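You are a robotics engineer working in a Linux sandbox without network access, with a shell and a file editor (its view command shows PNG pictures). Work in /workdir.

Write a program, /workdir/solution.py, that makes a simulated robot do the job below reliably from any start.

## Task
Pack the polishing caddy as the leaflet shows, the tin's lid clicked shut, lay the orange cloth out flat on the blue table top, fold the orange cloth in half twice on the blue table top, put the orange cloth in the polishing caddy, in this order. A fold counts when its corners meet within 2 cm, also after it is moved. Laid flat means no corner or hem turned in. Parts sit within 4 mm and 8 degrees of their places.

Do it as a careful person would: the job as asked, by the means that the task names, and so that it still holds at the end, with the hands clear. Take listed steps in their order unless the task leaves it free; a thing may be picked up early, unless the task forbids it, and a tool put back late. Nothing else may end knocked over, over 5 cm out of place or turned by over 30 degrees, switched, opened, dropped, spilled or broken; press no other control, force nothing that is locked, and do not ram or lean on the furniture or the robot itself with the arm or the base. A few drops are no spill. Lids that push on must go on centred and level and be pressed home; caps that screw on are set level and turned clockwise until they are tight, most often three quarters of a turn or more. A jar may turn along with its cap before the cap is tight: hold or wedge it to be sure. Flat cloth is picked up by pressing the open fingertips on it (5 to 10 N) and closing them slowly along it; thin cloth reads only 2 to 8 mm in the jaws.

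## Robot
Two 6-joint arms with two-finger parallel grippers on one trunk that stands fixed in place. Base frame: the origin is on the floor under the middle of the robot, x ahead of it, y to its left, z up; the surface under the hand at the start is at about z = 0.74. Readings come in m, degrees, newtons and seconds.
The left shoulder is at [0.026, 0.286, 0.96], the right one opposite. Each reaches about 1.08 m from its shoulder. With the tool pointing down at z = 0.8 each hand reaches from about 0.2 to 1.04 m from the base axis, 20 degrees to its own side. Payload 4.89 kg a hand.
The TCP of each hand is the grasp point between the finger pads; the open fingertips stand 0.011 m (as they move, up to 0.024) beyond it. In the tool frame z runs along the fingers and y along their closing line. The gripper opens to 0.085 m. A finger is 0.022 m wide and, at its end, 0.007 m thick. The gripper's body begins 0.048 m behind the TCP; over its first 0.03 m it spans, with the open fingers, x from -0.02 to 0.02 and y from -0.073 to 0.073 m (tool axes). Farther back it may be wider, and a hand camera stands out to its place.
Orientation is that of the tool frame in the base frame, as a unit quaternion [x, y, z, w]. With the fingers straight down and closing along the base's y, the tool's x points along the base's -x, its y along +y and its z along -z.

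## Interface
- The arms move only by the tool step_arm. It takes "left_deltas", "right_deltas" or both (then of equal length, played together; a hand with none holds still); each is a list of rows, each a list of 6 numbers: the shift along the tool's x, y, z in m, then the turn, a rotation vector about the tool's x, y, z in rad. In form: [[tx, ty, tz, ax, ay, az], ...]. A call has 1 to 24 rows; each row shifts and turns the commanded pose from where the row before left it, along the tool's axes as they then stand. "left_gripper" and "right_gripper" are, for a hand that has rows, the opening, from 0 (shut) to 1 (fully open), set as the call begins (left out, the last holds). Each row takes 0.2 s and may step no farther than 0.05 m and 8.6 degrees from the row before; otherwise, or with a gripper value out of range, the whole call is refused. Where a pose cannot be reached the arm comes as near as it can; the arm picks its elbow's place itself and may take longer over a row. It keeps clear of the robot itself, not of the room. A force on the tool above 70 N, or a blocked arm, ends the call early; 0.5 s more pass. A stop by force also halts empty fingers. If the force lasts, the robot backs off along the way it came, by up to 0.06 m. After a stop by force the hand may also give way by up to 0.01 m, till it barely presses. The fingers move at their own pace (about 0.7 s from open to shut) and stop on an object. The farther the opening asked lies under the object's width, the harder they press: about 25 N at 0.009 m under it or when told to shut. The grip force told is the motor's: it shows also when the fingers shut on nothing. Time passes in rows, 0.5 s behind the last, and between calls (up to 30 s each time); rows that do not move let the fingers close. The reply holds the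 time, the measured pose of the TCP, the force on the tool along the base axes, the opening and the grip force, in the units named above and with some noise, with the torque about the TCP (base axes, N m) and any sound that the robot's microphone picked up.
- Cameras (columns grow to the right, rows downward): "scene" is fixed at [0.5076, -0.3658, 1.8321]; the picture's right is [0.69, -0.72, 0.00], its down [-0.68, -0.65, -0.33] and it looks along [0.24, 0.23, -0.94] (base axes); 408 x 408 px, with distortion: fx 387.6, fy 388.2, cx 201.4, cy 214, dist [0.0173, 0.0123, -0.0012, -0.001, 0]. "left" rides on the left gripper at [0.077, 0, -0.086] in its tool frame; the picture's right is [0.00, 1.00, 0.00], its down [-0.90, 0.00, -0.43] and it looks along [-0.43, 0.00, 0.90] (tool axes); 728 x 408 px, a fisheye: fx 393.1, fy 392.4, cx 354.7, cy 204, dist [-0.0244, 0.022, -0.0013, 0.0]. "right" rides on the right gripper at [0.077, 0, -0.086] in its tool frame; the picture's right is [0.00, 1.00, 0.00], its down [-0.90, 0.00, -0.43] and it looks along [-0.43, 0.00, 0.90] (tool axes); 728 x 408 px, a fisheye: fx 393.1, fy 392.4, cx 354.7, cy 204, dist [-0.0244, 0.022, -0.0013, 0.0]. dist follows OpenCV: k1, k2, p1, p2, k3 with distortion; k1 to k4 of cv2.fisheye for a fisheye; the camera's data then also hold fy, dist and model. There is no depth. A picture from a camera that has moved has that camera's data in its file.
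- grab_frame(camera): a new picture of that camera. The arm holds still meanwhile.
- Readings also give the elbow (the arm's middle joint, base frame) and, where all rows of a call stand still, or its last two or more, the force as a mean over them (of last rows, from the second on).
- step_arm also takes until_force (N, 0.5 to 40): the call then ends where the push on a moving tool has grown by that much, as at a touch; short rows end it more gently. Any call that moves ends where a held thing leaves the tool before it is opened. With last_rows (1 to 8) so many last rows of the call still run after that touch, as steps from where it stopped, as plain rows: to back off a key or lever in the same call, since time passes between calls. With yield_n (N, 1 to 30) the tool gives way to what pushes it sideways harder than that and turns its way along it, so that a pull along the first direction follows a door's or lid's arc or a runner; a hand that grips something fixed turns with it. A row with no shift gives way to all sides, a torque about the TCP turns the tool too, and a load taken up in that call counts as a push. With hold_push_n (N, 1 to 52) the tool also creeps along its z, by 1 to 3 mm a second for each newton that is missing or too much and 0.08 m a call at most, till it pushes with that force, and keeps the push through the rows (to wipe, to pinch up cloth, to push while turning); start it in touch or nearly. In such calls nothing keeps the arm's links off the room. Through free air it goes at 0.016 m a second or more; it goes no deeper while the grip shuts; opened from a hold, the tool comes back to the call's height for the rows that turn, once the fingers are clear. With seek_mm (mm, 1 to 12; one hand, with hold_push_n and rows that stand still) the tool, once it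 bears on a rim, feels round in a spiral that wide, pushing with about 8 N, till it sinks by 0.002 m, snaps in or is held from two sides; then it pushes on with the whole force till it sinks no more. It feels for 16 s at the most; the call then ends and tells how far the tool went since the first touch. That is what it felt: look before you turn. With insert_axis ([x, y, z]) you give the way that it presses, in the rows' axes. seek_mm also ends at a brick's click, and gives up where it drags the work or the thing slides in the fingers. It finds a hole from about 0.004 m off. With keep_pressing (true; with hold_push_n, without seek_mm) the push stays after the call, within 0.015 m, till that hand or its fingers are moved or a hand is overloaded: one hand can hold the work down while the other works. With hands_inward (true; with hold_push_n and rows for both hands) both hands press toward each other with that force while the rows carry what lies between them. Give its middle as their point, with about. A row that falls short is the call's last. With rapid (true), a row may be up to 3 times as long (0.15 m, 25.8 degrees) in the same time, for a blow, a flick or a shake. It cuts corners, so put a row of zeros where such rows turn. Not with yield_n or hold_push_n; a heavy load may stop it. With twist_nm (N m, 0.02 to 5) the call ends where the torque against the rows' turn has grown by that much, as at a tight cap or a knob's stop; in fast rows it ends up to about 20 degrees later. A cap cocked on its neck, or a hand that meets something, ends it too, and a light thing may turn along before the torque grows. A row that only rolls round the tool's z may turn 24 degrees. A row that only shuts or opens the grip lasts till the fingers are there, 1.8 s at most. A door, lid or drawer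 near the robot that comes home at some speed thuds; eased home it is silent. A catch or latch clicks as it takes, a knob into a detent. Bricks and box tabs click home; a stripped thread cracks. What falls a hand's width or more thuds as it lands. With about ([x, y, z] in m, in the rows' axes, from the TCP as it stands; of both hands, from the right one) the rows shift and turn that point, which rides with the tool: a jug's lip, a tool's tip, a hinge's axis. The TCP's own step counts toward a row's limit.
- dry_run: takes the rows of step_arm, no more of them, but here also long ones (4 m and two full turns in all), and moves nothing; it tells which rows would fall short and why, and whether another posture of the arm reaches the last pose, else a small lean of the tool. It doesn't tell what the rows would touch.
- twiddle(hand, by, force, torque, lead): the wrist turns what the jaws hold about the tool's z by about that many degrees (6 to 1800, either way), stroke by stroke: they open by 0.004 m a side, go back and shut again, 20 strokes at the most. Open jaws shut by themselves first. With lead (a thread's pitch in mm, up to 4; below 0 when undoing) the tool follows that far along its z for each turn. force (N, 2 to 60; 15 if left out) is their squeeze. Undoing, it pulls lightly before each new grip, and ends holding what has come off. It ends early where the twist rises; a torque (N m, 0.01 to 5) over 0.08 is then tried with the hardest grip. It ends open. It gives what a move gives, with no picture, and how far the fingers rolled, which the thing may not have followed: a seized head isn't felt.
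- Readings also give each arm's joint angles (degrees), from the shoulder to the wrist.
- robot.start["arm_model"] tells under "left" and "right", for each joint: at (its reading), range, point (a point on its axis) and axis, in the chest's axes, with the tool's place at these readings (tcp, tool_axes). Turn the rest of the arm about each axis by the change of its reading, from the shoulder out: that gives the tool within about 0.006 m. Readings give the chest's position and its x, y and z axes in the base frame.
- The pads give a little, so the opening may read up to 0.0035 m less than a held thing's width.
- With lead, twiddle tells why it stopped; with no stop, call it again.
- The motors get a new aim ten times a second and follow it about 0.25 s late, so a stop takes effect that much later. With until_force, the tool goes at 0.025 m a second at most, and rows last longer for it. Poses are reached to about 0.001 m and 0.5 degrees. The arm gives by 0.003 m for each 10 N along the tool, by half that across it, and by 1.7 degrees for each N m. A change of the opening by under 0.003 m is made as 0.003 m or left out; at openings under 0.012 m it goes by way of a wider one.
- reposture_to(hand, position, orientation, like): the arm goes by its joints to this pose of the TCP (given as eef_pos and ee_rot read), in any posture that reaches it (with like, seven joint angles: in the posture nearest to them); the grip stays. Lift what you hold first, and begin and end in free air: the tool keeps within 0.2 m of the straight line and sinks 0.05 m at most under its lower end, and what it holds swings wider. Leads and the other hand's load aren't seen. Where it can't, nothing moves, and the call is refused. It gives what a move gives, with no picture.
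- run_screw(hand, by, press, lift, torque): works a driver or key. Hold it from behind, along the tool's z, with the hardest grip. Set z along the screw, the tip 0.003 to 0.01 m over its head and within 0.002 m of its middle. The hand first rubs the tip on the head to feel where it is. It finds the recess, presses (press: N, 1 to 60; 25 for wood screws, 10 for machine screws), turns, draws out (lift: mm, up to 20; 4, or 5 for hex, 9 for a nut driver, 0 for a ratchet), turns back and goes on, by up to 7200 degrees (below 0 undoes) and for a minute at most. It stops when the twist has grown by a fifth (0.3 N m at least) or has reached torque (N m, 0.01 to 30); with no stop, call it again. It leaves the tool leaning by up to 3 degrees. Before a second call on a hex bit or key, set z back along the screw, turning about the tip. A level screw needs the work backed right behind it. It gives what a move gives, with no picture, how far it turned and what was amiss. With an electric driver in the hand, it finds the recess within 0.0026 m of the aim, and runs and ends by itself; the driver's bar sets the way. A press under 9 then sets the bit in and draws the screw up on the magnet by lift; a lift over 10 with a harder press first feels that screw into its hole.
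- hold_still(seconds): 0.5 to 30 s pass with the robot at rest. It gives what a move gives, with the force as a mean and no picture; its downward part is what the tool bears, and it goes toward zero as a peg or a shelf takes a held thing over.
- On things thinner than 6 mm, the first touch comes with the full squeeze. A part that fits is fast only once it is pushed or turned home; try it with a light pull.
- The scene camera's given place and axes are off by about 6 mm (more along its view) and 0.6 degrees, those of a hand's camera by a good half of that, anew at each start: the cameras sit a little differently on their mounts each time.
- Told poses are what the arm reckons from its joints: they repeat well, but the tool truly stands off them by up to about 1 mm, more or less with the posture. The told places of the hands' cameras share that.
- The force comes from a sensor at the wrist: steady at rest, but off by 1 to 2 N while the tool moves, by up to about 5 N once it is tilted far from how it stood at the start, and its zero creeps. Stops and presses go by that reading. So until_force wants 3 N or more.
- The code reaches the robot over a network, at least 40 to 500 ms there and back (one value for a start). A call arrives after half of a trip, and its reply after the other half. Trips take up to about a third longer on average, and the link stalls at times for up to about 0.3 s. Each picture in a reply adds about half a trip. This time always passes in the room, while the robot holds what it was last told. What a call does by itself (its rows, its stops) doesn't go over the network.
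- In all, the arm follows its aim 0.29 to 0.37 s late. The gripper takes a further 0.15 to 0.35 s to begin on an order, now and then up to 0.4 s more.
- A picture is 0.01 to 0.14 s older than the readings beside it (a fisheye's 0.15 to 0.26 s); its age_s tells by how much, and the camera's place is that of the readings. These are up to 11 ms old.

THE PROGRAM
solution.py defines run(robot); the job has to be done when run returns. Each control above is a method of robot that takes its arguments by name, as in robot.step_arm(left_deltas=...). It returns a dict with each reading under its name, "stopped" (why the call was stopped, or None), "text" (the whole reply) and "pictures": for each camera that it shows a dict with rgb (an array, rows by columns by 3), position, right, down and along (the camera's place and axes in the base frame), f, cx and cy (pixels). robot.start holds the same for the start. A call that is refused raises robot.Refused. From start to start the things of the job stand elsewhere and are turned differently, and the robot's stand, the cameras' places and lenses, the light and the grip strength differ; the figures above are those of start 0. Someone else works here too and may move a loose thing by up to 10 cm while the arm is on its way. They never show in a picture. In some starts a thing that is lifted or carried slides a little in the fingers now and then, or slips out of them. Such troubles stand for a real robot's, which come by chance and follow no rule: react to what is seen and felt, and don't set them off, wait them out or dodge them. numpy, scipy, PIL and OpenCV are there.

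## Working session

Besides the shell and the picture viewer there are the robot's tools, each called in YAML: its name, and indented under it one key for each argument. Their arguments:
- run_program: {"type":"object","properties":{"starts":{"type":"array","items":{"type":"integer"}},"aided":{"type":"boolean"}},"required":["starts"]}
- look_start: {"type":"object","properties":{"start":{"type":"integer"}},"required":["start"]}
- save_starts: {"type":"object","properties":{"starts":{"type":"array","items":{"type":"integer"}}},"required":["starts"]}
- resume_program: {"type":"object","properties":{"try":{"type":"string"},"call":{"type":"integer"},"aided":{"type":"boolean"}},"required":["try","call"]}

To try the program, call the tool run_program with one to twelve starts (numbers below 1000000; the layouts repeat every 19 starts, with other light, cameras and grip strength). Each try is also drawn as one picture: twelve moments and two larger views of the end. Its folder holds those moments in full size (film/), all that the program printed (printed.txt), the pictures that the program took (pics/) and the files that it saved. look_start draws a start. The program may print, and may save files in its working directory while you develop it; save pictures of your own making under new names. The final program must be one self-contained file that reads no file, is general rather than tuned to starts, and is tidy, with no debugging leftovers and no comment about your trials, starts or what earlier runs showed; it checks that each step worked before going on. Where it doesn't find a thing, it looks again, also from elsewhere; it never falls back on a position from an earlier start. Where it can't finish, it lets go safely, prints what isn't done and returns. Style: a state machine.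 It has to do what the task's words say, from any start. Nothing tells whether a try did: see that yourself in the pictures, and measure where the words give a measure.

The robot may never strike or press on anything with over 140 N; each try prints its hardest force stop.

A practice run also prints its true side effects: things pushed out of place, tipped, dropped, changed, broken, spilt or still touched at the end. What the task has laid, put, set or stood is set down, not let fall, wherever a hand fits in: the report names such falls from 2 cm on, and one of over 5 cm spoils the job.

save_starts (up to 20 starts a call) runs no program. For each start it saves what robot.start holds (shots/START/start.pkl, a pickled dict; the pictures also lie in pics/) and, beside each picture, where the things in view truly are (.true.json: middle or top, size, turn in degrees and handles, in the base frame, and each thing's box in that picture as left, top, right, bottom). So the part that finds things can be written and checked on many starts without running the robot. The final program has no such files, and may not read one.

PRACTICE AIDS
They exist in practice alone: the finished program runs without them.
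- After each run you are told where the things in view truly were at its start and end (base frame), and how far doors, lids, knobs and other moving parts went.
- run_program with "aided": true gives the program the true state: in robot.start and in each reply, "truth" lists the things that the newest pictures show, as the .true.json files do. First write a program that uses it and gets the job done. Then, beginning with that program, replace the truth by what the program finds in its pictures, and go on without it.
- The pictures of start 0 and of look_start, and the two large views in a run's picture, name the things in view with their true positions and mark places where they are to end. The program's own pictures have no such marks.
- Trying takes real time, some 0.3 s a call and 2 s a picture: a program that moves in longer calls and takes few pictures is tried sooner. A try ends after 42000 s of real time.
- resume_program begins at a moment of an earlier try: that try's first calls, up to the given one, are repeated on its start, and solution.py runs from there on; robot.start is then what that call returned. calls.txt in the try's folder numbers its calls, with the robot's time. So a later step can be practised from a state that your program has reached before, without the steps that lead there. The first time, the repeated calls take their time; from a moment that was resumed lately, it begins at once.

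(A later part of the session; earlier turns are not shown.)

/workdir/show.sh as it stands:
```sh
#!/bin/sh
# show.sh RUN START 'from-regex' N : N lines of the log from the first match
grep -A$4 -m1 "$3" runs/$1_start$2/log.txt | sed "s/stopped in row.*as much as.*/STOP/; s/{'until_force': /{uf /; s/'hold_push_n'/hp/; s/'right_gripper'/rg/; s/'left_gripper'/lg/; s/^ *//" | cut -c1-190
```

```bash
cd /workdir && cat src/vision.py; cat an10.py; cat dev/hook.py
```

```text
# ---------------------------------------------------------------- pictures

TABLE_COLOUR = np.array([0.515, 0.61, 0.715])
# hue from, hue to, least and most saturation, least and most value
COLOURS = {"table": (198, 230, 0.11, 0.46, 0.27, 1), "cloth": (16, 47, 0.24, 1, 0.3, 1),
           "yellow": (41, 68, 0.11, 1, 0.25, 1), "gold": (28, 72, 0.09, 1, 0.15, 1),
           "red": (-18, 13, 0.42, 1, 0.08, 1), "purple": (248, 295, 0.38, 1, 0.08, 1), "teal": (165, 197, 0.42, 1, 0.08, 1),
           "white": (0, 360, 0, 0.12, 0.6, 1), "pale": (0, 360, 0, 0.14, 0.3, 1),
           "dark": (0, 360, 0, 0.6, 0, 0.27), "grey": (0, 360, 0, 0.2, 0, 0.48)}


def remap(image, pixels):
    pixels = np.asarray(pixels, np.float32)
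    return cv2.remap(image, pixels[..., 0], pixels[..., 1], cv2.INTER_LINEAR)


def blur(image, width):
    return cv2.GaussianBlur(image, (0, 0), width)


def grow(mask, by):
    """Widens a mask by so many cells, or narrows it for a negative number."""
    disc = cv2.getStructuringElement(cv2.MORPH_ELLIPSE, (2 * abs(by) + 1,) * 2)
    return (cv2.dilate if by > 0 else cv2.erode)(mask.astype(np.uint8), disc) > 0


def blobs(mask, least=1):
    """The connected parts of a mask, largest first."""
    _, labels, stats, _ = cv2.connectedComponentsWithStats(mask.astype(np.uint8))
    order = 1 + np.argsort(-stats[1:, cv2.CC_STAT_AREA])
    return [labels == k for k in order[:6] if stats[k, cv2.CC_STAT_AREA] >= least]


def filled(shape, pixels):
    """The mask of the convex hull of some pixels."""
    hull = cv2.convexHull(np.round(pixels).astype(np.int32))
    return cv2.fillConvexPoly(np.zeros(shape[:2], np.uint8), hull, 1) > 0


def cells(mask):
    return np.argwhere(mask)[:, ::-1]


def ground(x0, x1, y0, y1, size, z=TABLE):
    """A level grid of points; x runs along its rows."""
    x, y = np.meshgrid(np.arange(x0, x1, size), np.arange(y0, y1, size))
    return np.stack([x, y, np.full_like(x, z)], -1)


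def spots(grid, places):
    """The points of a grid at these columns and rows."""
    return grid[0, 0] + np.pad(places, ((0, 0), (0, 1))) * (grid[0, 1, 0] - grid[0, 0, 0])


class View:
    """A picture from a hand's fisheye camera: maps between the base frame and its pixels."""

    def __init__(self, picture, mount=np.zeros(6), gains=np.ones(3)):
        self.picture = picture
        self.focal, self.centre = np.array([picture["f"], picture["fy"]]), np.array([picture["cx"], picture["cy"]])
        self.recolour(gains)
        self.remount(mount)
        self.clear = np.pad(np.ones(np.subtract(self.rgb.shape[:2], 4), bool), 2)

    def hide(self, points):
        """Marks what lies behind these points as out of sight."""
        self.clear = self.clear & ~grow(filled(self.rgb.shape, self.pixels(points)), 4)

    def hide_colour(self, colour):
        self.clear = self.clear & ~grow(grow(self.mask(colour) > 0, -1), 4)

    def hide_fingers(self, pose, opening):
        half, tip = opening / 2, tip_reach(opening)
        pad = box_points([-0.012, 0.012], [half - 0.001, half + 0.010], [tip + 0.001, tip - 0.038])
        knuckle = np.vstack([box_points([-0.012, 0.015], [half + 0.002, half + 0.018], [tip - 0.016]),
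                             box_points([-0.02, 0.021], [half - 0.004, half + 0.029], [tip - 0.040]),
                             box_points([-0.02, 0.021], [0.004, half / 2 + 0.05], [tip - 0.08])])
        for piece, side in product((pad, knuckle), ([1, 1, 1], [1, -1, 1])):
            self.hide(placed(piece * side, pose))

    def recolour(self, gains):
        """Scales red, green and blue, so that what was overexposed stays white."""
        self.rgb = np.minimum(np.asarray(self.picture["rgb"]) * gains / 255, min(*gains, 1.0)).astype(np.float32)
        self.hsv, self.masks = cv2.cvtColor(blur(self.rgb, 0.6), cv2.COLOR_RGB2HSV), {}

    def remount(self, mount):
        """Places the camera: mount is its shift and turn from where it is said to be, in its own axes."""
        told = Rotation.from_matrix(np.column_stack([self.picture[k] for k in ("right", "down", "along")])).as_matrix()
        self.origin = self.picture["position"] + told @ mount[:3]
        self.axes = told @ spin(mount[3:])

    def bend(self, angle):
        return angle * np.polyval([*self.picture["dist"][3::-1], 1.0], angle ** 2)

    def pixels(self, points):
        p = (points - self.origin) @ self.axes
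        side = np.hypot(p[..., 0], p[..., 1]) + 1e-12
        return self.centre + self.focal * p[..., :2] * (self.bend(np.minimum(np.arctan2(side, p[..., 2]), 1.5)) / side)[..., None]

    def on_plane(self, pixels, z=TABLE):
        q = (pixels - self.centre) / self.focal
        angle = bent = norm(q)[..., None] + 1e-12
        for _ in range(6):
            angle = angle + bent - self.bend(angle)
        ray = np.concatenate([q * np.sin(angle) / bent, np.cos(angle)], -1) @ self.axes.T
        return self.origin + ray * (z - self.origin[2]) / np.minimum(ray[..., 2:], -1e-6)

    def mask(self, colour):
        """1 where the picture has this colour and 0 elsewhere; "shade" instead grows with darkness."""
        if colour not in self.masks:
            hue, saturation, value = np.moveaxis(self.hsv, -1, 0)
            if colour == "shade":
                found = -3 * np.log(value + 0.04)
            elif colour == "black":
                found = np.maximum(self.mask("dark"), self.mask("grey"))
            else:
                h0, h1, s0, s1, v0, v1 = COLOURS[colour]
                found = ((hue - h0) % 360 <= h1 - h0) & (s0 <= saturation) & (saturation <= s1 + 1e-4) & (v0 <= value) & (value <= v1 + 1e-4)
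            self.masks[colour] = found.astype(np.float32)
        return self.masks[colour]

    def sample(self, image, points):
        return remap(np.asarray(image, np.float32), self.pixels(points))

    def sees(self, points):
        return self.sample(self.clear, points) > 0.99


def survey_map(views, colour, grid):
    """For each point of the grid, the share of the views seeing it in which it has this colour; nan if unseen."""
    seen = np.array([view.sees(grid) for view in views])
    votes = np.array([view.sample(view.mask(colour), grid) for view in views])
    return np.where(seen.any(0), (seen * votes).sum(0) / np.maximum(seen.sum(0), 1), np.nan)


def balance(views):
    """Finds the gains that give the table top its true colour in a camera's pictures."""
    grid = ground(0.53, 0.9, -0.58, 0.55, 0.01)
    rgb = np.vstack([view.sample(view.rgb, grid)[view.sees(grid)] for view in views])
    rgb = rgb[rgb[:, 2] > 0.8 * rgb[:, 0]]
    gains = TABLE_COLOUR / np.median(rgb[rgb[:, 1] > 0.7 * np.percentile(rgb[:, 1], 75)], 0)
    for view in views:
        view.recolour(gains)
    return gains


def scratches(view, grid):
    """The marks on the bare table top, as seen straight from above."""
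    top, value = view.sample(view.mask("table"), grid) > 0.5, view.sample(view.hsv[..., 2], grid)
    top &= value > 0.65 * np.percentile(np.r_[value[top], 0.0], 70)
    bare = grow(grow(grow(top, -1), 5), -12) & grow(view.sees(grid), -8)
    tint = view.sample(np.log((view.rgb[..., 0] + 0.02) / (view.rgb[..., 2] + 0.02)), grid)
    return np.clip(blur(tint, 1.0) - blur(tint, 3.5), -0.03, 0.06) * blur(bare.astype(np.float32), 1.5)


def matches(first, second, search, half=16):
    """Patches found in both maps: their cell in each, and a weight that knows a line from a spot."""
    for row in range(half + search, first.shape[0] - half - search, 20):
        for col in range(half + search, first.shape[1] - half - search, 20):
            patch = first[row - half:row + half + 1, col - half:col + half + 1]
            if (patch[4:-4, 4:-4] > 0.012).sum() < 8:
                continue
            wide = half + search
            score = cv2.matchTemplate(second[row - wide:row + wide + 1, col - wide:col + wide + 1], patch, cv2.TM_CCORR_NORMED)
            r, c = np.unravel_index(np.argmax(score), score.shape)
            if score[r, c] < 0.75 or not (0 < r < 2 * search and 0 < c < 2 * search):
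                continue
            s = score[r - 1:r + 2, c - 1:c + 2].astype(float)
            mixed = (s[0, 2] + s[2, 0] - s[0, 0] - s[2, 2]) / 4
            curve = np.array([[2 * s[1, 1] - s[1, 0] - s[1, 2], mixed], [mixed, 2 * s[1, 1] - s[0, 1] - s[2, 1]]])
            sharp, ways = np.linalg.eigh(curve)
            weight = np.sqrt(np.clip(sharp / max(sharp[1], 1e-9) - 0.12, 0, 1))[:, None] * ways.T
            fine = np.linalg.solve(curve + 0.01 * np.eye(2), [(s[1, 2] - s[1, 0]) / 2, (s[2, 1] - s[0, 1]) / 2])
            yield np.array([col, row]), np.array([col + c - search, row + r - search]) + np.clip(fine, -1, 1), weight


def calibrate(views):
    """Finds how a camera really sits on its hand, so that its pictures of the table's marks agree."""
    middle, mount = np.mean([view.origin for view in views], 0), np.zeros(6)
    grid = ground(middle[0] - 0.3, middle[0] + 0.35, middle[1] - 0.35, middle[1] + 0.35, 0.001)
    spread = np.repeat([0.003, 0.3], 3)
    for search in (14, 3):
        maps, pairs = [scratches(view, grid) for view in views], []
        for i, j in combinations(range(len(views)), 2):
            found = list(matches(maps[i], maps[j], search))
            if found:
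                *places, weights = map(np.array, zip(*found))
                pairs.append((weights, [(views[k], views[k].pixels(spots(grid, p))) for k, p in zip((i, j), places)]))
        if sum(len(weights) for weights, _ in pairs) < 25:
            break

        def misfit(scaled):
            for view in views:
                view.remount(scaled * spread)
            gaps = [weights @ (a.on_plane(p) - b.on_plane(q))[:, :2, None] for weights, ((a, p), (b, q)) in pairs]
            return np.r_[np.concatenate(gaps).ravel() / 0.0005, 0.5 * scaled]

        mount = spread * least_squares(misfit, mount / spread, loss="soft_l1" if search > 3 else "cauchy").x
        misfit(mount / spread)
    return mount


# ---------------------------------------------------------------- fitting shapes to pictures

Piece = namedtuple("Piece", "points colour solid")      # a convex piece of a thing, in the thing's own axes
Fit = namedtuple("Fit", "origin frame share count")     # share: of the outline in sight, what the pictures bear out


def turned_piece(profile, colour, solid=True, middle=(0.0, 0.0, 0.0)):
    """A round piece, from (radius, height) pairs."""
    ring = np.array([toward(a) for a in range(0, 360, 10)])
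    return Piece(np.vstack([ring * r + Z * z + middle for r, z in profile]), colour, solid)


def contours(view, pieces, origin, frame):
    """For each piece, points on its outline that no later or like piece hides, with the way the outline runs there."""
    eye = (view.origin - origin) @ frame
    ahead = unit(np.vstack([piece.points for piece in pieces]).mean(0) - eye)
    across = np.linalg.svd(ahead[None])[2][1:]
    across[1] = np.cross(ahead, across[0])
    drawn = lambda p: (p - eye) @ across.T / np.maximum((p - eye) @ ahead, 0.01)[:, None]
    rims = [piece.points[cv2.convexHull(drawn(piece.points).astype(np.float32), returnPoints=False).ravel()] for piece in pieces]
    for i, (piece, rim) in enumerate(zip(pieces, rims)):
        runs = np.roll(rim, -1, 0) - rim
        ends = np.cumsum(norm(runs))
        marks = np.arange(0.001, ends[-1], max(0.002, ends[-1] / 150))
        k = np.searchsorted(ends, marks)
        points, ways = rim[k] + runs[k] * (1 - (ends[k] - marks) / norm(runs[k]))[:, None], runs[k] / norm(runs[k])[:, None]
        keep = np.ones(len(points), bool)
        for j, (other, hull) in enumerate(zip(pieces, map(drawn, rims))):
            if piece.solid and other.solid and (j > i or j < i and other.colour == piece.colour):
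                inward = (np.roll(hull, -1, 0) - hull)[:, ::-1] * [-1, 1]
                keep &= ((drawn(points)[:, None] - hull) * inward / norm(inward)[:, None]).sum(-1).min(1) < -0.004
        if piece.colour and keep.any():
            yield piece.colour, points[keep], ways[keep]


def edges(view, colour, pixels, normals, span):
    """How far along each outward normal the colour ends, and whether it clearly does."""
    steps = np.arange(-span - 2, span + 2.1, 0.5)
    line = pixels[:, None] + normals[:, None] * steps[:, None]
    rgb, inside = remap(view.rgb, line), remap(view.mask(colour), line)
    steep, ending = norm(rgb[:, 6:-2] - rgb[:, 2:-6]), np.clip(inside[:, :-8] - inside[:, 8:], 0, 1)
    steps, rows = steps[4:-4], np.arange(len(pixels))
    best = np.argmax(np.sqrt(steep) * ending * np.exp(-0.5 * (steps / span) ** 2), 1)
    weights = (steep / (steep[rows, best, None] + 1e-6)) ** 4 * (abs(steps - steps[best, None]) <= 1.5) + 1e-9
    hidden = remap(view.clear.astype(np.float32), line[:, len(line[0]) // 2 + np.array([-4, 4])]).min(1) < 0.99
    return weights @ steps / weights.sum(1), (ending[rows, best] > 0.45) & ~hidden, ~hidden


def fit(views, pieces, origin, frame, loose, spans=(10, 5, 3, 2)):
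    """Moves a shape till its outlines lie on edges in the pictures.

    loose tells how far it may be off along (m) and about (degrees) its own x, y and z.
    """
    free, loose = np.flatnonzero(loose), np.array(loose, float)
    guess, good, seen = np.zeros(len(free)), 0, 0

    def moved(scaled):
        change = np.zeros(6)
        change[free] = scaled * loose[free]
        return origin + frame @ change[:3], frame @ spin(change[3:])

    def misfit(scaled):
        o, f = moved(scaled)
        return np.concatenate([((view.pixels(o + p @ f.T) - aim) * n).sum(1) for view, p, aim, n in found] + [scaled])

    for span in spans:
        (o, f), found, seen = moved(guess), [], 0
        for view in views:
            for colour, points, ways in contours(view, pieces, o, f):
                pixels = view.pixels(o + points @ f.T)
                along = view.pixels(o + (points + 1e-4 * ways) @ f.T) - pixels
                normals = along[:, ::-1] * [1, -1] / (norm(along)[:, None] + 1e-12)
                offsets, clear, in_sight = edges(view, colour, pixels, normals, span)
                found.append((view, points[clear], (pixels + normals * offsets[:, None])[clear], normals[clear]))
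                seen += in_sight.sum()
        if sum(len(f[1]) for f in found) < 10:
            return Fit(o, f, 0.0, 0)
        result = least_squares(misfit, guess, loss="cauchy", f_scale=max(0.7, span / 4), xtol=1e-3, ftol=1e-4)
        if abs(result.x).max() > 15:
            return Fit(o, f, 0.0, 0)
        guess, good = result.x, int((abs(result.fun[:-len(free)]) < 1.3).sum())
    return Fit(*moved(guess), good / max(seen, 1), good)
import sys,re,ast,glob,numpy as np
np.set_printoptions(suppress=True,precision=1,linewidth=200); n=np.linalg.norm
print('start | right: across, inset, w, Fz | left: same | near-len far-len zmax | outcome right, left (along y, shear x)')
for run in sys.argv[1:]:
  for f in sorted(glob.glob(f'runs/{run}_start*/log.txt')):
    L=open(f).read().split('\n'); st=None; P=[]; k=0
    for l in L:
        if l.startswith('=='): st=l.split()[1]; P=[]
        m=re.match(r'#\d+ t\S+ pinch (\d+) .* l (\[[^]]*\]) F(\[[^]]*\]) w(\S+) r (\[[^]]*\]) F(\[[^]]*\]) w(\S+)',l)
        if m and st=='fold_once': P.append([np.array(eval(x)) for x in m.groups()[1:]])
        if l.startswith('   CLOTH'):
            C=np.array(ast.literal_eval(l[13:l.index(' open')]),float)
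            if st=='fold_once' and len(P)>=5:
                o=np.argmin(S[:,0]+S[:,1]); ccw=np.cross(S[1]-S[0],S[2]-S[1])[2]>0; idx=[(o+(i if ccw else -i))%4 for i in range(4)]
                a,b,c,d=S[idx,:2]; al=(c+d-a-b)/n(c+d-a-b); ac=np.array([al[1],-al[0]]); k+=1
                r=P[1][3][:2]*1000-(a+b)/2; le=P[1][0][:2]*1000-(c+d)/2; A,B,CC,D=C[idx,:2]
                print(f.split('/')[1][:3]+'/'+f.split('/')[1][9:],k,'| R %5.1f %4.1f w%.1f,%.1f F%4.1f | L %5.1f %4.1f w%.1f,%.1f F%4.1f |'%(r@ac,r@al,P[2][5]*1000,P[4][5]*1000,P[1][4][2],le@ac,-le@al,P[2][2]*1000,P[4][2]*1000,P[1][1][2]),'%d %d'%(n(a-b),n(c-d)),(S[idx,2]-740).astype(int),'|',(B-A).astype(int),(CC-D).astype(int),'own',o)
            S=C


import pickle, traceback, time, sys
_f=open('log.txt','w')
def _r(x):
    if isinstance(x,np.ndarray): return np.round(x,4).tolist()
    if isinstance(x,(float,np.floating)): return round(float(x),4)
    return x
def log(*a): print(*map(_r,a),file=_f,flush=True)
def mm(v): return np.round(np.asarray(v)*1000,1).tolist()
def things(r): return {x['name']+('_top' if 'top' in x else ''):x for x in (r.get('truth') or [])}
class Spy:
    def __init__(s,robot): s.r=robot; s.start=robot.start; s.Refused=robot.Refused; s.n=0; s.last=robot.start; s.T=things(robot.start); s.calls=0; s.job=None; s.state=''
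    def who(s):
        f=sys._getframe(2)
        while f.f_code.co_name in('move','go','stay','nudge','rest','look','<lambda>','<listcomp>','<dictcomp>','note','step_arm','hold_still'): f=f.f_back
        return f.f_code.co_name
    def note(s,L,k,hs):
        s.last=L; s.calls+=1; s.T.update(things(L))
        if L['clock']>LIMIT: log('!! TIME LIMIT'); raise KeyboardInterrupt
        notes=[l[:200] for l in L['text'].split('\n') if l and not l.startswith(('left_','right_','clock','chest','stops so','hardest')) and 'joints allow' not in l and 'mean' not in l]
        if hs or notes: log(f'#{s.calls} t{L["clock"]}',s.who(),hs and len(k[hs[0]+'_deltas']),{a:(round(float(v),2) if isinstance(v,float) else v) for a,v in k.items() if 'deltas' not in a and 'axis' not in a},*[f"{h[0]} {L[h+'_eef_pos']} F{L[h+'_ft_force']} w{L[h+'_width']}" for h in hs],*notes)
        if hs and s.state in CLOTHY and 'orange cloth' in s.T: s.cloth('  c')
        return L
    def cloth(s,tag):
        c=s.T['orange cloth']; C=np.array(c['own_corners'])
        log(tag,'own',np.round(C*1000).astype(int).tolist(),'open',c['lies_open'],'top',c['top_z'],'gap',int(1000*max(norm(a-b) for a in C for b in C)))
    def step_arm(s,**k): return s.note(s.r.step_arm(**k),k,[h for h in HANDS if h+'_deltas' in k])
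    def hold_still(s,**k): return s.note(s.r.hold_still(**k),k,[])
    def grab_frame(s,camera):
        r=s.r.grab_frame(camera=camera); s.calls+=1; s.T.update(things(r))
        d=dict(r['pictures'][camera]); d['truth']=things(r); d['all']=dict(s.T); d['reading']={k:v for k,v in s.last.items() if k not in('pictures','truth','text','arm_model')}
        d.update(s.job.cameras.get(camera,{}))
        name=f'p{s.n:02d}_{s.state}_{camera[0]}'; cv2.imwrite(name+'.png',np.asarray(d.pop('rgb'))[...,::-1]); pickle.dump(d,open(name+'.pkl','wb')); s.n+=1
        log(f'#{s.calls} pic',name)
        return r
CLOTHY=('fold_again','swing_packet','take_packet','lay_packet')
def report(J,spy):
    S,T=J.scene,spy.T
    if S.caddy is not None and 'polishing caddy' in T:
        K=T['polishing caddy']; log('   caddy',S.caddy,'err',mm(S.caddy[:2]-K['centre'][:2]),wrap(S.caddy[2]-K['yaw']))
        for n in PARTS:
            if n in S.parts and n in T and (n==J.name or spy.state in('survey','check_all')) and not(spy.state!='check_all' and spy.state.endswith(('cloth','spread','once','strip','again','packet'))):
                p=held_place(J.arms.measured(J.plan.hand),J.grip) if n==J.name and J.grip is not None else S.parts[n]
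                log('   ',n,T[n]['centre'],'tilt',T[n].get('tilt'),'err',mm(p.origin+p.frame[:,2]*PARTS[n].height/2-T[n]['centre']),'off seat',mm(T[n]['centre']-seat(np.array([*K['centre'][:2],K['yaw']]),n)-Z*PARTS[n].height/2) if spy.state.startswith(('check','insert','press')) else '')
    if spy.state in('survey','fetch') and J.plan: log('   plan',*J.plan)
    if S.cloth and spy.state not in('fetch','set_down','insert','check_seat','press_lid'):
        log('   seen',np.round(S.cloth.corners[:,:2]*1000).astype(int).tolist(),'area',S.cloth.area,'edge',S.edge,'shape',J.shape)
        if 'orange cloth' in T:
            O=np.array(T['orange cloth']['corners'])[:,:2]; log('   err',[mm(c-O[np.argmin(norm(O-c))]) for c in S.cloth.corners[:,:2]]); spy.cloth('   CLOTH')
def _wrap(name):
    f=getattr(Job,name)
    def g(J,*a,**k):
        spy=J.robot
        if a or k: return f(J,*a,**k)
        spy.job=J; spy.state=name; log('==',name,J.name if name in('set_down','insert','check_seat') else '','call',spy.calls); t=time.process_time()
        try: out=f(J)
        except Exception as e:
            log('!! TROUBLE',repr(e) if isinstance(e,Trouble) else traceback.format_exc()[-900:]); raise
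        finally:
            try: report(J,spy)
            except Exception: log('report',traceback.format_exc()[-300:])
        log('   ->',out,'cpu',round(time.process_time()-t,1))
        return None if out in STOP_AT else out
    setattr(Job,name,g)
STOP_AT=(); LIMIT=900
for _n in 'survey fetch set_down insert check_seat press_lid inspect_cloth spread fold_once pull_strip fold_again swing_packet take_packet carry_packet lay_packet check_all recover'.split(): _wrap(_n)
def _logged(cls,name,fmt):
    f=getattr(cls,name)
    def g(*a,**k):
        out=f(*a,**k); log('   .',name,*fmt(a,out)); return out
    setattr(cls,name,g)
_logged(Job,'lower',lambda a,o:[mm(o)])
_logged(Job,'seen_grip',lambda a,o:[mm(o[:3]),o[3]])
_logged(Job,'hook_lid',lambda a,o:[mm(o)])
_logged(Job,'sink',lambda a,o:[mm(o)])
_logged(Scene,'update_part',lambda a,o:[a[2],o,*([a[0].parts[a[2]].origin,round(float(a[0].parts[a[2]].frame[2,2]),3),round(a[0].parts[a[2]].share,2),a[0].in_seat(a[2])] if o else [])])
_logged(Job,'margin',lambda a,o:[o])
_logged(Job,'plan_lay',lambda a,o:[o[0].roll,*o[1:]])
_logged(Scene,'update_caddy',lambda a,o:[o,a[0].caddy])
def run(robot):
    try: Job(Spy(robot)).run()
    except KeyboardInterrupt: print('time limit')
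```

```bash
cd /workdir && python3 an10.py 022 024 025 026 027 028 029 2>&1 | cut -c1-170; ls runs | cut -c1-3 | uniq -c
```

```text
start | right: across, inset, w, Fz | left: same | near-len far-len zmax | outcome right, left (along y, shear x)
028/43 1 | R  -2.8 14.6 w4.9,2.3 F 9.3 | L  -7.9 18.2 w12.1,2.9 F 8.7 | 310 307 [1 5 1 2] | [-1  3] [ 2 -8] own 0
028/44 1 | R  -3.6 17.9 w5.2,2.3 F 9.8 | L  -5.6 19.1 w3.1,2.3 F11.7 | 309 308 [1 5 1 2] | [-1  1] [ 1 -7] own 0
028/45 1 | R  -5.4 18.2 w3.1,2.8 F 9.2 | L  -3.1 17.4 w21.6,2.8 F 8.3 | 311 306 [1 1 1 2] | [ 3 -2] [ 5 -7] own 0
028/49 1 | R  -7.1 16.0 w3.9,2.7 F10.0 | L  -4.6 17.7 w2.7,2.7 F 8.3 | 311 308 [ 1  5  1 11] | [ 18 -38] [21 -8] own 0
028/50 1 | R  -2.8 17.3 w8.0,2.4 F 8.9 | L  -5.0 15.5 w2.9,2.9 F 9.5 | 307 307 [1 5 1 2] | [ 0 -2] [ 1 -7] own 0
028/51 1 | R  -3.9 17.5 w3.8,2.9 F11.5 | L  -6.7 18.4 w12.8,2.6 F11.6 | 310 309 [1 5 1 2] | [ 1 -1] [ 2 -8] own 0
028/52 1 | R  -2.8 16.5 w4.7,2.5 F 9.2 | L  -7.7 17.6 w3.7,2.5 F 9.2 | 309 306 [1 1 1 2] | [-1 -1] [ 3 -7] own 0
028/53 1 | R  -5.1 17.4 w3.7,2.5 F 9.4 | L  -4.9 12.3 w2.8,2.5 F 7.9 | 309 307 [1 1 1 2] | [0 1] [ 2 -7] own 0
028/55 1 | R  -4.5 17.4 w2.9,2.9 F 8.9 | L  -4.3 14.1 w3.1,2.4 F 7.2 | 309 306 [1 5 1 3] | [1 1] [ 3 -9] own 0
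028/56 1 | R  -5.0 16.0 w2.8,2.8 F 9.4 | L  -6.8 17.6 w3.5,2.4 F10.3 | 309 307 [1 4 1 2] | [-2  0] [ 1 -7] own 0
029/57 1 | R  -3.7 15.8 w2.8,2.8 F 9.1 | L  -3.4 19.8 w4.8,2.5 F 8.6 | 310 309 [1 5 1 2] | [-1  2] [ 1 -7] own 0
029/58 1 | R   3.0 12.4 w2.3,2.3 F 9.9 | L  -3.9 17.2 w3.5,2.3 F11.9 | 299 304 [10 25  1 16] | [24  8] [3 1] own 0
029/59 1 | R  -3.5 16.3 w12.0,2.7 F 7.0 | L  -1.4 18.1 w5.5,2.5 F 7.8 | 308 309 [1 1 1 2] | [-2  2] [ 1 -8] own 0
029/60 1 | R  -4.2 16.7 w3.6,2.9 F 7.6 | L   1.5 16.9 w12.2,11.9 F10.5 | 310 306 [1 5 1 3] | [9 0] [8 7] own 0
029/61 1 | R  -3.9 15.0 w4.8,2.4 F 9.4 | L  -4.3 16.1 w13.2,2.8 F12.3 | 311 310 [1 5 1 1] | [-1  3] [ 0 -7] own 0
029/61 2 | R  -5.2 15.4 w3.6,2.8 F10.6 | L   1.4 13.9 w6.0,2.4 F10.9 | 312 310 [12  1 14  6] | [-6 -4] [ -6 -26] own 1
029/62 1 | R  -6.4 16.1 w2.5,2.5 F 9.2 | L  -2.3 16.4 w5.3,2.5 F 9.6 | 309 309 [1 5 1 1] | [ 14 -38] [ 18 -11] own 0
029/62 2 | R  -6.5 15.4 w3.9,2.5 F 9.7 | L  -2.0 10.4 w2.8,2.8 F 8.9 | 307 304 [ 1  1  1 14] | [ 21 -33] [ 37 -20] own 0
029/63 1 | R  -4.0 16.7 w5.1,2.6 F 8.5 | L  -0.6 16.8 w2.9,2.9 F 6.7 | 309 310 [1 5 1 1] | [ 0 -3] [ 2 -8] own 0
029/63 2 | R  -3.8 16.4 w9.0,2.6 F 8.5 | L   0.2 14.4 w2.9,2.9 F 8.0 | 305 309 [16  7 10 15] | [-21 -34] [ -4 -32] own 1
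029/64 1 | R  -6.9 17.3 w2.3,2.3 F 8.9 | L  -2.6 16.1 w3.6,2.3 F 6.6 | 311 305 [1 1 1 2] | [ 15 -37] [19 -8] own 0
029/64 2 | R  -1.8 15.6 w2.6,2.6 F 8.5 | L  -5.6 15.1 w3.3,2.3 F 6.5 | 299 305 [ 3 12  5  6] | [11 -9] [  6 -10] own 2
029/65 1 | R  -3.8 18.1 w4.8,2.4 F 9.3 | L  -2.0 17.9 w4.1,2.4 F 8.7 | 308 307 [1 1 1 2] | [-1  0] [  1 -10] own 0
029/65 2 | R   2.2 12.4 w12.0,2.8 F 7.8 | L  -3.9 17.5 w3.2,2.4 F 8.0 | 305 309 [15 21  5  5] | [ 27 -51] [19 -7] own 2
029/66 1 | R  -3.2 17.6 w2.9,2.6 F 9.5 | L  -0.5 17.9 w2.9,2.9 F10.0 | 308 310 [1 5 1 2] | [-3  1] [ 0 -8] own 0
029/66 2 | R  -3.8 18.1 w2.9,2.9 F10.3 | L  -3.5 16.7 w2.9,2.9 F 9.7 | 304 305 [8 1 1 1] | [ 6 -1] [ 6 -4] own 0
029/67 1 | R  -2.9 18.7 w7.6,2.4 F11.3 | L  -2.5 14.7 w6.0,2.4 F 9.2 | 309 306 [1 5 1 2] | [-2  1] [ 1 -8] own 0
029/67 2 | R  -0.8 13.9 w4.8,2.4 F 8.8 | L  -1.2 14.2 w2.9,2.9 F 9.4 | 308 305 [14 14  7  4] | [ 14 -10] [ 7 -9] own 2
029/68 1 | R  -7.8 17.6 w2.4,2.4 F 9.7 | L  -1.9 19.0 w3.2,2.9 F 9.1 | 310 306 [1 5 1 2] | [ 15 -36] [18 -6] own 0
029/68 2 | R  -4.9 17.0 w5.1,1.9 F 9.1 | L   2.6 14.8 w4.0,2.4 F10.2 | 307 308 [ 8 11 12 12] | [  4 -49] [1 2] own 3
      1 002
      1 003
      4 004
     12 006
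     12 007
     12 008
     12 009
     12 010
     12 011
     12 012
     12 013
     12 014
     12 015
      1 016
     12 017
      3 018
      2 019
     12 020
     12 021
     12 022
     12 023
     12 028
     12 029
```

```bash
cd /workdir && ./show.sh 029 58 '^==|seen|CLOTH|err \[\[|TROUBLE' 80 | cut -c1-220 | tail -50; ls runs/029_start58*/ | head -80
```

```text
calls.txt
film
film.png
log.txt
p00_survey_l.pkl
p00_survey_l.png
p01_survey_r.pkl
p01_survey_r.png
p02_survey_l.pkl
p02_survey_l.png
p03_survey_r.pkl
p03_survey_r.png
p04_survey_l.pkl
p04_survey_l.png
p05_survey_r.pkl
p05_survey_r.png
p06_survey_l.pkl
p06_survey_l.png
p07_survey_r.pkl
p07_survey_r.png
p08_survey_l.pkl
p08_survey_l.png
p09_survey_r.pkl
p09_survey_r.png
p10_fetch_r.pkl
p10_fetch_r.png
p11_fetch_r.pkl
p11_fetch_r.png
p12_insert_r.pkl
p12_insert_r.png
p13_check_seat_r.pkl
p13_check_seat_r.png
p14_fetch_r.pkl
p14_fetch_r.png
p15_fetch_r.pkl
p15_fetch_r.png
p16_insert_r.pkl
p16_insert_r.png
p17_check_seat_r.pkl
p17_check_seat_r.png
p18_check_seat_r.pkl
p18_check_seat_r.png
p19_check_seat_r.pkl
p19_check_seat_r.png
p20_fetch_r.pkl
p20_fetch_r.png
p21_fetch_r.pkl
p21_fetch_r.png
p22_insert_r.pkl
p22_insert_r.png
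p23_check_seat_r.pkl
p23_check_seat_r.png
p24_fetch_l.pkl
p24_fetch_l.png
p25_fetch_l.pkl
p25_fetch_l.png
p26_survey_l.pkl
p26_survey_l.png
p27_survey_r.pkl
p27_survey_r.png
p28_survey_l.pkl
p28_survey_l.png
p29_survey_r.pkl
p29_survey_r.png
p30_survey_l.pkl
p30_survey_l.png
p31_survey_r.pkl
p31_survey_r.png
p32_survey_l.pkl
p32_survey_l.png
p33_survey_r.pkl
p33_survey_r.png
p34_survey_l.pkl
p34_survey_l.png
p35_survey_r.pkl
p35_survey_r.png
p36_fetch_l.pkl
p36_fetch_l.png
p37_fetch_l.pkl
p37_fetch_l.png
```

```bash
cd /workdir && cat show.sh; grep -nE '^==|seen|CLOTH|err \[\[|TROUBLE' runs/029_start58/log.txt | cut -c1-220 | tail -48; ls runs/029_start58/*.png | tail -20
```

```text
#!/bin/sh
# show.sh RUN START 'from-regex' N : N lines of the log from the first match
grep -A$4 -m1 "$3" runs/$1_start$2/log.txt | sed "s/stopped in row.*as much as.*/STOP/; s/{'until_force': /{uf /; s/'hold_push_n'/hp/; s/'right_gripper'/rg/; s/'left_gripper'/lg/; s/^ *//" | cut -c1-190
581:   seen [[569, 121], [637, 272], [472, 328], [430, 178]] area 0.0279 edge 0.4601 shape 2
582:   err [[32.4, -43.2], [10.9, -7.7], [-39.1, 14.8], [-107.1, 13.8]]
583:   CLOTH own [[566, 248, 1019], [573, 252, 1009], [560, 239, 1026], [606, 280, 870]] open 0.13 top 1.026 gap 167
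585:== carry_packet  call 336
601:   seen [[569, 121], [637, 272], [472, 328], [430, 178]] area 0.0279 edge 0.4601 shape 2
602:   err [[-141.6, 342.8], [-74.1, 494.3], [-239.1, 549.8], [-281.1, 399.8]]
603:   CLOTH own [[783, -267, 1084], [788, -261, 1075], [782, -278, 1092], [813, -216, 937]] open 0.13 top 1.092 gap 169
605:== lay_packet  call 341
626:   seen [[569, 121], [637, 272], [472, 328], [430, 178]] area 0.0279 edge 0.4601 shape 2
627:   err [[-60.6, 472.8], [-146.1, 605.3], [-158.1, 679.8], [-200.1, 529.8]]
628:   CLOTH own [[646, -488, 766], [656, -501, 745], [646, -516, 745], [733, -361, 760]] open 0.28 top 0.777 gap 178
630:== check_all  call 347
647:   seen [[819, -459], [793, -329], [633, -350], [648, -516]] area 0.0287 edge 0.4601 shape 2
648:   err [[9.8, -8.2], [10.3, 4.3], [2.8, 2.3], [1.8, -0.2]]
649:   CLOTH own [[646, -488, 766], [656, -501, 745], [646, -516, 745], [733, -361, 760]] open 0.28 top 0.777 gap 178
651:== fetch  call 357
656:== check_seat glass cleaner bottle call 357
668:!! TROUBLE Trouble('the glass cleaner bottle is not in its place')
671:== recover  call 365
678:   seen [[819, -459], [793, -329], [633, -350], [648, -516]] area 0.0287 edge 0.4601 shape 2
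679:   err [[9.8, -8.2], [10.3, 4.3], [2.8, 2.3], [1.8, -0.2]]
680:   CLOTH own [[646, -488, 766], [656, -501, 745], [646, -516, 745], [733, -361, 760]] open 0.28 top 0.777 gap 178
682:== survey  call 370
707:   seen [[649, -516], [823, -456], [796, -334], [633, -354]] area 0.0288 edge 0.4601 shape 2
708:   err [[3.1, 0.0], [14.1, -5.0], [13.1, -1.5], [2.6, -2.0]]
709:   CLOTH own [[646, -488, 766], [656, -501, 745], [646, -516, 745], [733, -361, 760]] open 0.28 top 0.777 gap 178
711:== fetch  call 395
721:== fetch  call 400
733:== fetch  call 407
743:   . seen_grip [-20.2, -0.0, 46.8] -22.5258
744:   . seen_grip [-20.2, -0.0, 46.8] -22.5258
749:== set_down glass cleaner bottle call 417
753:   . seen_grip [-23.5, 0.1, 54.3] -22.5258
762:== fetch  call 425
773:   . seen_grip [-0.3, 0.6, 50.9] 0.1974
774:   . seen_grip [-0.4, 0.6, 50.9] 0.1974
779:== insert glass cleaner bottle call 436
782:   . seen_grip [-0.4, 0.6, 50.9] 0.1974
793:== check_seat glass cleaner bottle call 443
800:== fetch  call 445
805:== inspect_cloth  call 445
815:   seen [[773, -533], [801, -347], [635, -357], [642, -516]] area 0.0294 edge 0.4601 shape 2
816:   err [[-33.1, -75.9], [19.4, -8.9], [5.9, -2.4], [0.4, 3.6]]
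817:   CLOTH own [[642, -491, 762], [652, -504, 745], [642, -520, 745], [732, -365, 760]] open 0.28 top 0.778 gap 179
819:== check_all  call 456
833:   seen [[644, -520], [815, -454], [792, -334], [630, -353]] area 0.0278 edge 0.4601 shape 2
834:   err [[1.9, 0.4], [8.9, 3.4], [10.4, 4.4], [1.4, 1.9]]
835:   CLOTH own [[642, -491, 762], [652, -504, 745], [642, -520, 745], [732, -365, 760]] open 0.28 top 0.778 gap 179
runs/029_start58/p69_survey_l.png
runs/029_start58/p70_survey_r.png
runs/029_start58/p71_survey_l.png
runs/029_start58/p72_survey_r.png
runs/029_start58/p73_survey_l.png
runs/029_start58/p74_survey_r.png
runs/029_start58/p75_fetch_r.png
runs/029_start58/p76_fetch_l.png
runs/029_start58/p77_fetch_l.png
runs/029_start58/p78_fetch_l.png
runs/029_start58/p79_set_down_l.png
runs/029_start58/p80_fetch_r.png
runs/029_start58/p81_fetch_r.png
runs/029_start58/p82_insert_r.png
runs/029_start58/p83_check_seat_r.png
runs/029_start58/p84_inspect_cloth_l.png
runs/029_start58/p85_inspect_cloth_l.png
runs/029_start58/p86_inspect_cloth_l.png
runs/029_start58/p87_check_all_r.png
runs/029_start58/p88_check_all_r.png
```

```bash
cd /workdir && grep -nE '^==|seen \[|CLOTH|err \[\[|TROUBLE|pic p.*(spread|inspect|fold)' runs/029_start58/log.txt | cut -c1-200 | awk -F: '$1>395 && $1<585'; ls runs/029_start58/*.png | grep -E 'spread|inspect|fold'
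```

```text
408:#246 pic p52_spread_l
410:   seen [[800, -80], [801, 231], [519, 235], [491, -77]] area 0.0956 edge 0.4601 shape None
411:   err [[-0.4, 1.0], [-0.9, -1.5], [2.1, 1.0], [-0.4, 4.0]]
412:   CLOTH own [[491, -81, 741], [800, -81, 745], [802, 232, 741], [522, 209, 741]] open 0.98 top 0.751 gap 441
414:== spread  call 246
429:#263 pic p53_spread_l
431:   seen [[489, -78], [798, -63], [795, 235], [492, 234]] area 0.0968 edge 0.4601 shape 0
432:   err [[2.1, -0.5], [5.1, -5.5], [-1.9, -2.0], [-0.9, -1.5]]
433:   CLOTH own [[487, -78, 750], [493, 235, 756], [797, 237, 741], [786, -59, 765]] open 0.99 top 0.765 gap 442
435:== fold_once  call 263
451:#282 pic p54_fold_once_l
453:   seen [[805, 155], [492, 151], [490, -4], [804, -4]] area 0.0512 edge 0.4601 shape 1
454:   err [[-4.9, 1.0], [-2.4, 0.5], [2.1, 0.0], [-4.4, -1.0]]
455:   CLOTH own [[488, -4, 741], [805, -4, 741], [808, -3, 742], [512, 4, 766]] open 0.51 top 0.766 gap 320
457:== pull_strip  call 282
470:   seen [[451, 128], [750, 126], [759, 284], [442, 285]] area 0.0504 edge 0.4601 shape 1
471:   err [[8.1, -0.5], [-4.4, -1.0], [-0.4, 0.5], [0.1, 3.0]]
472:   CLOTH own [[443, 128, 729], [751, 125, 741], [754, 127, 742], [461, 137, 766]] open 0.51 top 0.766 gap 311
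474:== fold_again  call 294
510:#313 pic p56_fold_again_l
512:   seen [[752, 118], [789, 267], [635, 318], [596, 145]] area 0.0279 edge 0.4601 shape 2
513:   err [[-0.4, 0.3], [-0.9, -3.2], [0.6, 17.8], [1.6, 1.3]]
514:   CLOTH own [[740, 126, 751], [749, 117, 741], [752, 118, 742], [641, 234, 759]] open 0.28 top 0.772 gap 161
516:== swing_packet  call 313
537:   seen [[569, 121], [637, 272], [472, 328], [430, 178]] area 0.0279 edge 0.4601 shape 2
538:   err [[-2.6, 1.8], [16.9, 1.3], [2.9, 0.8], [-1.1, 3.8]]
539:   CLOTH own [[433, 185, 742], [441, 176, 716], [431, 174, 723], [554, 271, 759]] open 0.28 top 0.772 gap 160
541:== take_packet  call 325
581:   seen [[569, 121], [637, 272], [472, 328], [430, 178]] area 0.0279 edge 0.4601 shape 2
582:   err [[32.4, -43.2], [10.9, -7.7], [-39.1, 14.8], [-107.1, 13.8]]
583:   CLOTH own [[566, 248, 1019], [573, 252, 1009], [560, 239, 1026], [606, 280, 870]] open 0.13 top 1.026 gap 167
runs/029_start58/p51_inspect_cloth_l.png
runs/029_start58/p52_spread_l.png
runs/029_start58/p53_spread_l.png
runs/029_start58/p54_fold_once_l.png
runs/029_start58/p56_fold_again_l.png
runs/029_start58/p84_inspect_cloth_l.png
runs/029_start58/p85_inspect_cloth_l.png
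runs/029_start58/p86_inspect_cloth_l.png
```

```bash
cd /workdir && cat mont.py | head -20; python3 -c "
import cv2,numpy as np
ims=[cv2.imread(f'runs/029_start58/{n}.png') for n in ('p51_inspect_cloth_l','p52_spread_l','p53_spread_l','p54_fold_once_l')]
cv2.imwrite('tmp/m.png',np.vstack([np.hstack(ims[:2]),np.hstack(ims[2:])]))"; sed -n 380,412p runs/029_start58/log.txt | cut -c1-230
```

```text
import sys,numpy as np,cv2
from PIL import Image
def mont(files,out,cols=2,scale=1.0,gamma=1.0):
    ims=[]
    for f in files:
        im=np.array(Image.open(f).convert('RGB')) if isinstance(f,str) else f
        im=(255*(im/255.)**gamma).astype(np.uint8)
        if scale!=1: im=cv2.resize(im,None,fx=scale,fy=scale,interpolation=cv2.INTER_CUBIC if scale>1 else cv2.INTER_AREA)
        if isinstance(f,str): cv2.putText(im,f.split('/')[-1][:-4],(4,14),0,0.5,(255,0,255),1)
        ims.append(im)
    H=max(i.shape[0] for i in ims);W=max(i.shape[1] for i in ims)
    ims=[np.pad(i,((0,H-i.shape[0]),(0,W-i.shape[1]),(0,0))) for i in ims]
    while len(ims)%cols: ims.append(np.zeros_like(ims[0]))
    Image.fromarray(np.vstack([np.hstack(ims[i:i+cols]) for i in range(0,len(ims),cols)])).save(out)
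if __name__=='__main__':
    mont(sys.argv[4:],'tmp/m.png',int(sys.argv[1]),float(sys.argv[2]),float(sys.argv[3]))
    glass cleaner bottle [0.777, -0.263, 0.782] tilt 0 err [0.4, 0.5, 0.0] off seat 
   plan 3.5915 right [0.8175, 0.0, 0.7922, 15.0, 0.0, 0.0] [0.7763, -0.2632, 0.7962, 0.0, -0.0, -0.0] insert
   -> inspect_cloth cpu 0.0
== inspect_cloth  call 224
#225 t365.3 hop 1 {} r [0.7768, -0.2633, 0.93] F[0.3, 0.3, 0.1] w0.0382
#226 t367.8 hop 8 {'right_gripper': 1.0} r [0.4995, -0.4504, 0.999] F[0.5, 0.4, 1.0] w0.085
#227 t372.2 hop 13 {'left_gripper': 1.0} l [0.5546, -0.0073, 1.1122] F[-0.2, 0.5, 0.0] w0.085
#229 pic p51_inspect_cloth_l
   caddy [0.6994, -0.3756, 4.9512] err [0.4, 0.4] -0.0488
   seen [[522, -229], [785, 20], [770, 122], [470, 73]] area 0.062 edge 0.4601 shape None
   err [[1.1, -1.0], [7.6, 2.0], [-2.4, 0.0], [1.6, -2.5]]
   CLOTH own [[468, 75, 741], [521, -228, 747], [588, 65, 742], [772, 122, 741]] open 0.64 top 0.763 gap 430
   -> spread cpu 0.1
== spread  call 229
#230 t378.0 hop 11 {'right_gripper': 0.47, 'left_gripper': 0.47} l [0.7607, 0.1103, 0.93] F[-0.2, 0.6, 0.8] w0.0406 r [0.4854, 0.0619, 0.9278] F[0.3, -0.1, -0.1] w0.0402
#231 t381.0 hop 6 {} l [0.7608, 0.1114, 0.7878] F[-0.2, 1.1, 0.1] w0.0406 r [0.4861, 0.0623, 0.7858] F[-0.1, -0.2, 0.1] w0.0402
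#232 t382.3 pinch 2 {} l [0.7607, 0.1113, 0.7674] F[0.1, 0.3, 0.2] w0.0406 r [0.4861, 0.0624, 0.7664] F[0.7, 0.9, 0.8] w0.0402
#233 t384.0 pinch 4 {'hold_push_n': 6.1} l [0.761, 0.1107, 0.7635] F[-1.8, 0.5, 7.1] w0.041 r [0.4858, 0.0618, 0.7632] F[-0.7, 0.4, 6.4] w0.0406
#234 t385.9 pinch 1 {'left_gripper': 0.0, 'right_gripper': 0.0} l [0.762, 0.1101, 0.7658] F[0.3, -0.8, 8.9] w0.002 r [0.4865, 0.0621, 0.7654] F[0.8, -0.9, 8.7] w0.0023
#235 t387.3 pinch 2 {} l [0.762, 0.1101, 0.7658] F[0.1, -1.2, 9.3] w0.002 r [0.4865, 0.0621, 0.7654] F[0.9, -1.0, 8.7] w0.0023
#236 t388.6 pinch 2 {} l [0.7611, 0.1107, 0.7911] F[0.2, 0.6, -0.1] w0.002 r [0.4857, 0.0621, 0.7913] F[0.1, 0.1, 0.3] w0.0023
#238 t395.0 spread 21 {} l [0.8131, 0.2194, 1.0681] F[-1.3, 0.6, -1.1] w0.002 r [0.8171, -0.0585, 1.0688] F[1.3, -0.5, -3.9] w0.0023
#239 t400.1 spread 21 {} l [0.5085, 0.2192, 0.7692] F[-1.9, 0.9, 0.6] w0.002 r [0.5121, -0.0599, 0.7699] F[1.6, 0.6, -3.1] w0.0023
#240 t402.0 release 5 {'left_gripper': 0.35, 'right_gripper': 0.35} l [0.5222, 0.2191, 0.7758] F[-2.2, 0.8, -0.3] w0.03 r [0.5251, -0.0598, 0.7766] F[1.8, -0.6, -2.7] w0.0304
#241 t404.2 release 6 {} l [0.4815, 0.2186, 0.8354] F[-1.7, 0.8, -0.9] w0.03 r [0.4853, -0.0599, 0.8364] F[1.6, 0.3, -3.4] w0.0304
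#242 t405.5 release 2 {} l [0.481, 0.2179, 0.9285] F[-1.7, 1.3, -0.5] w0.03 r [0.4853, -0.0598, 0.9305] F[1.5, 0.1, -3.6] w0.0304
#243 t408.8 hop 12 {'right_gripper': 1.0} r [0.4999, -0.4498, 1.0013] F[0.1, 0.3, -0.3] w0.085
#244 t412.1 hop 12 {'left_gripper': 1.0} l [0.5707, 0.078, 1.1121] F[-0.4, 0.7, -0.2] w0.085
#246 pic p52_spread_l
   caddy [0.6994, -0.3756, 4.9512] err [0.4, 0.4] -0.0488
   seen [[800, -80], [801, 231], [519, 235], [491, -77]] area 0.0956 edge 0.4601 shape None
   err [[-0.4, 1.0], [-0.9, -1.5], [2.1, 1.0], [-0.4, 4.0]]
   CLOTH own [[491, -81, 741], [800, -81, 745], [802, 232, 741], [522, 209, 741]] open 0.98 top 0.751 gap 441
```

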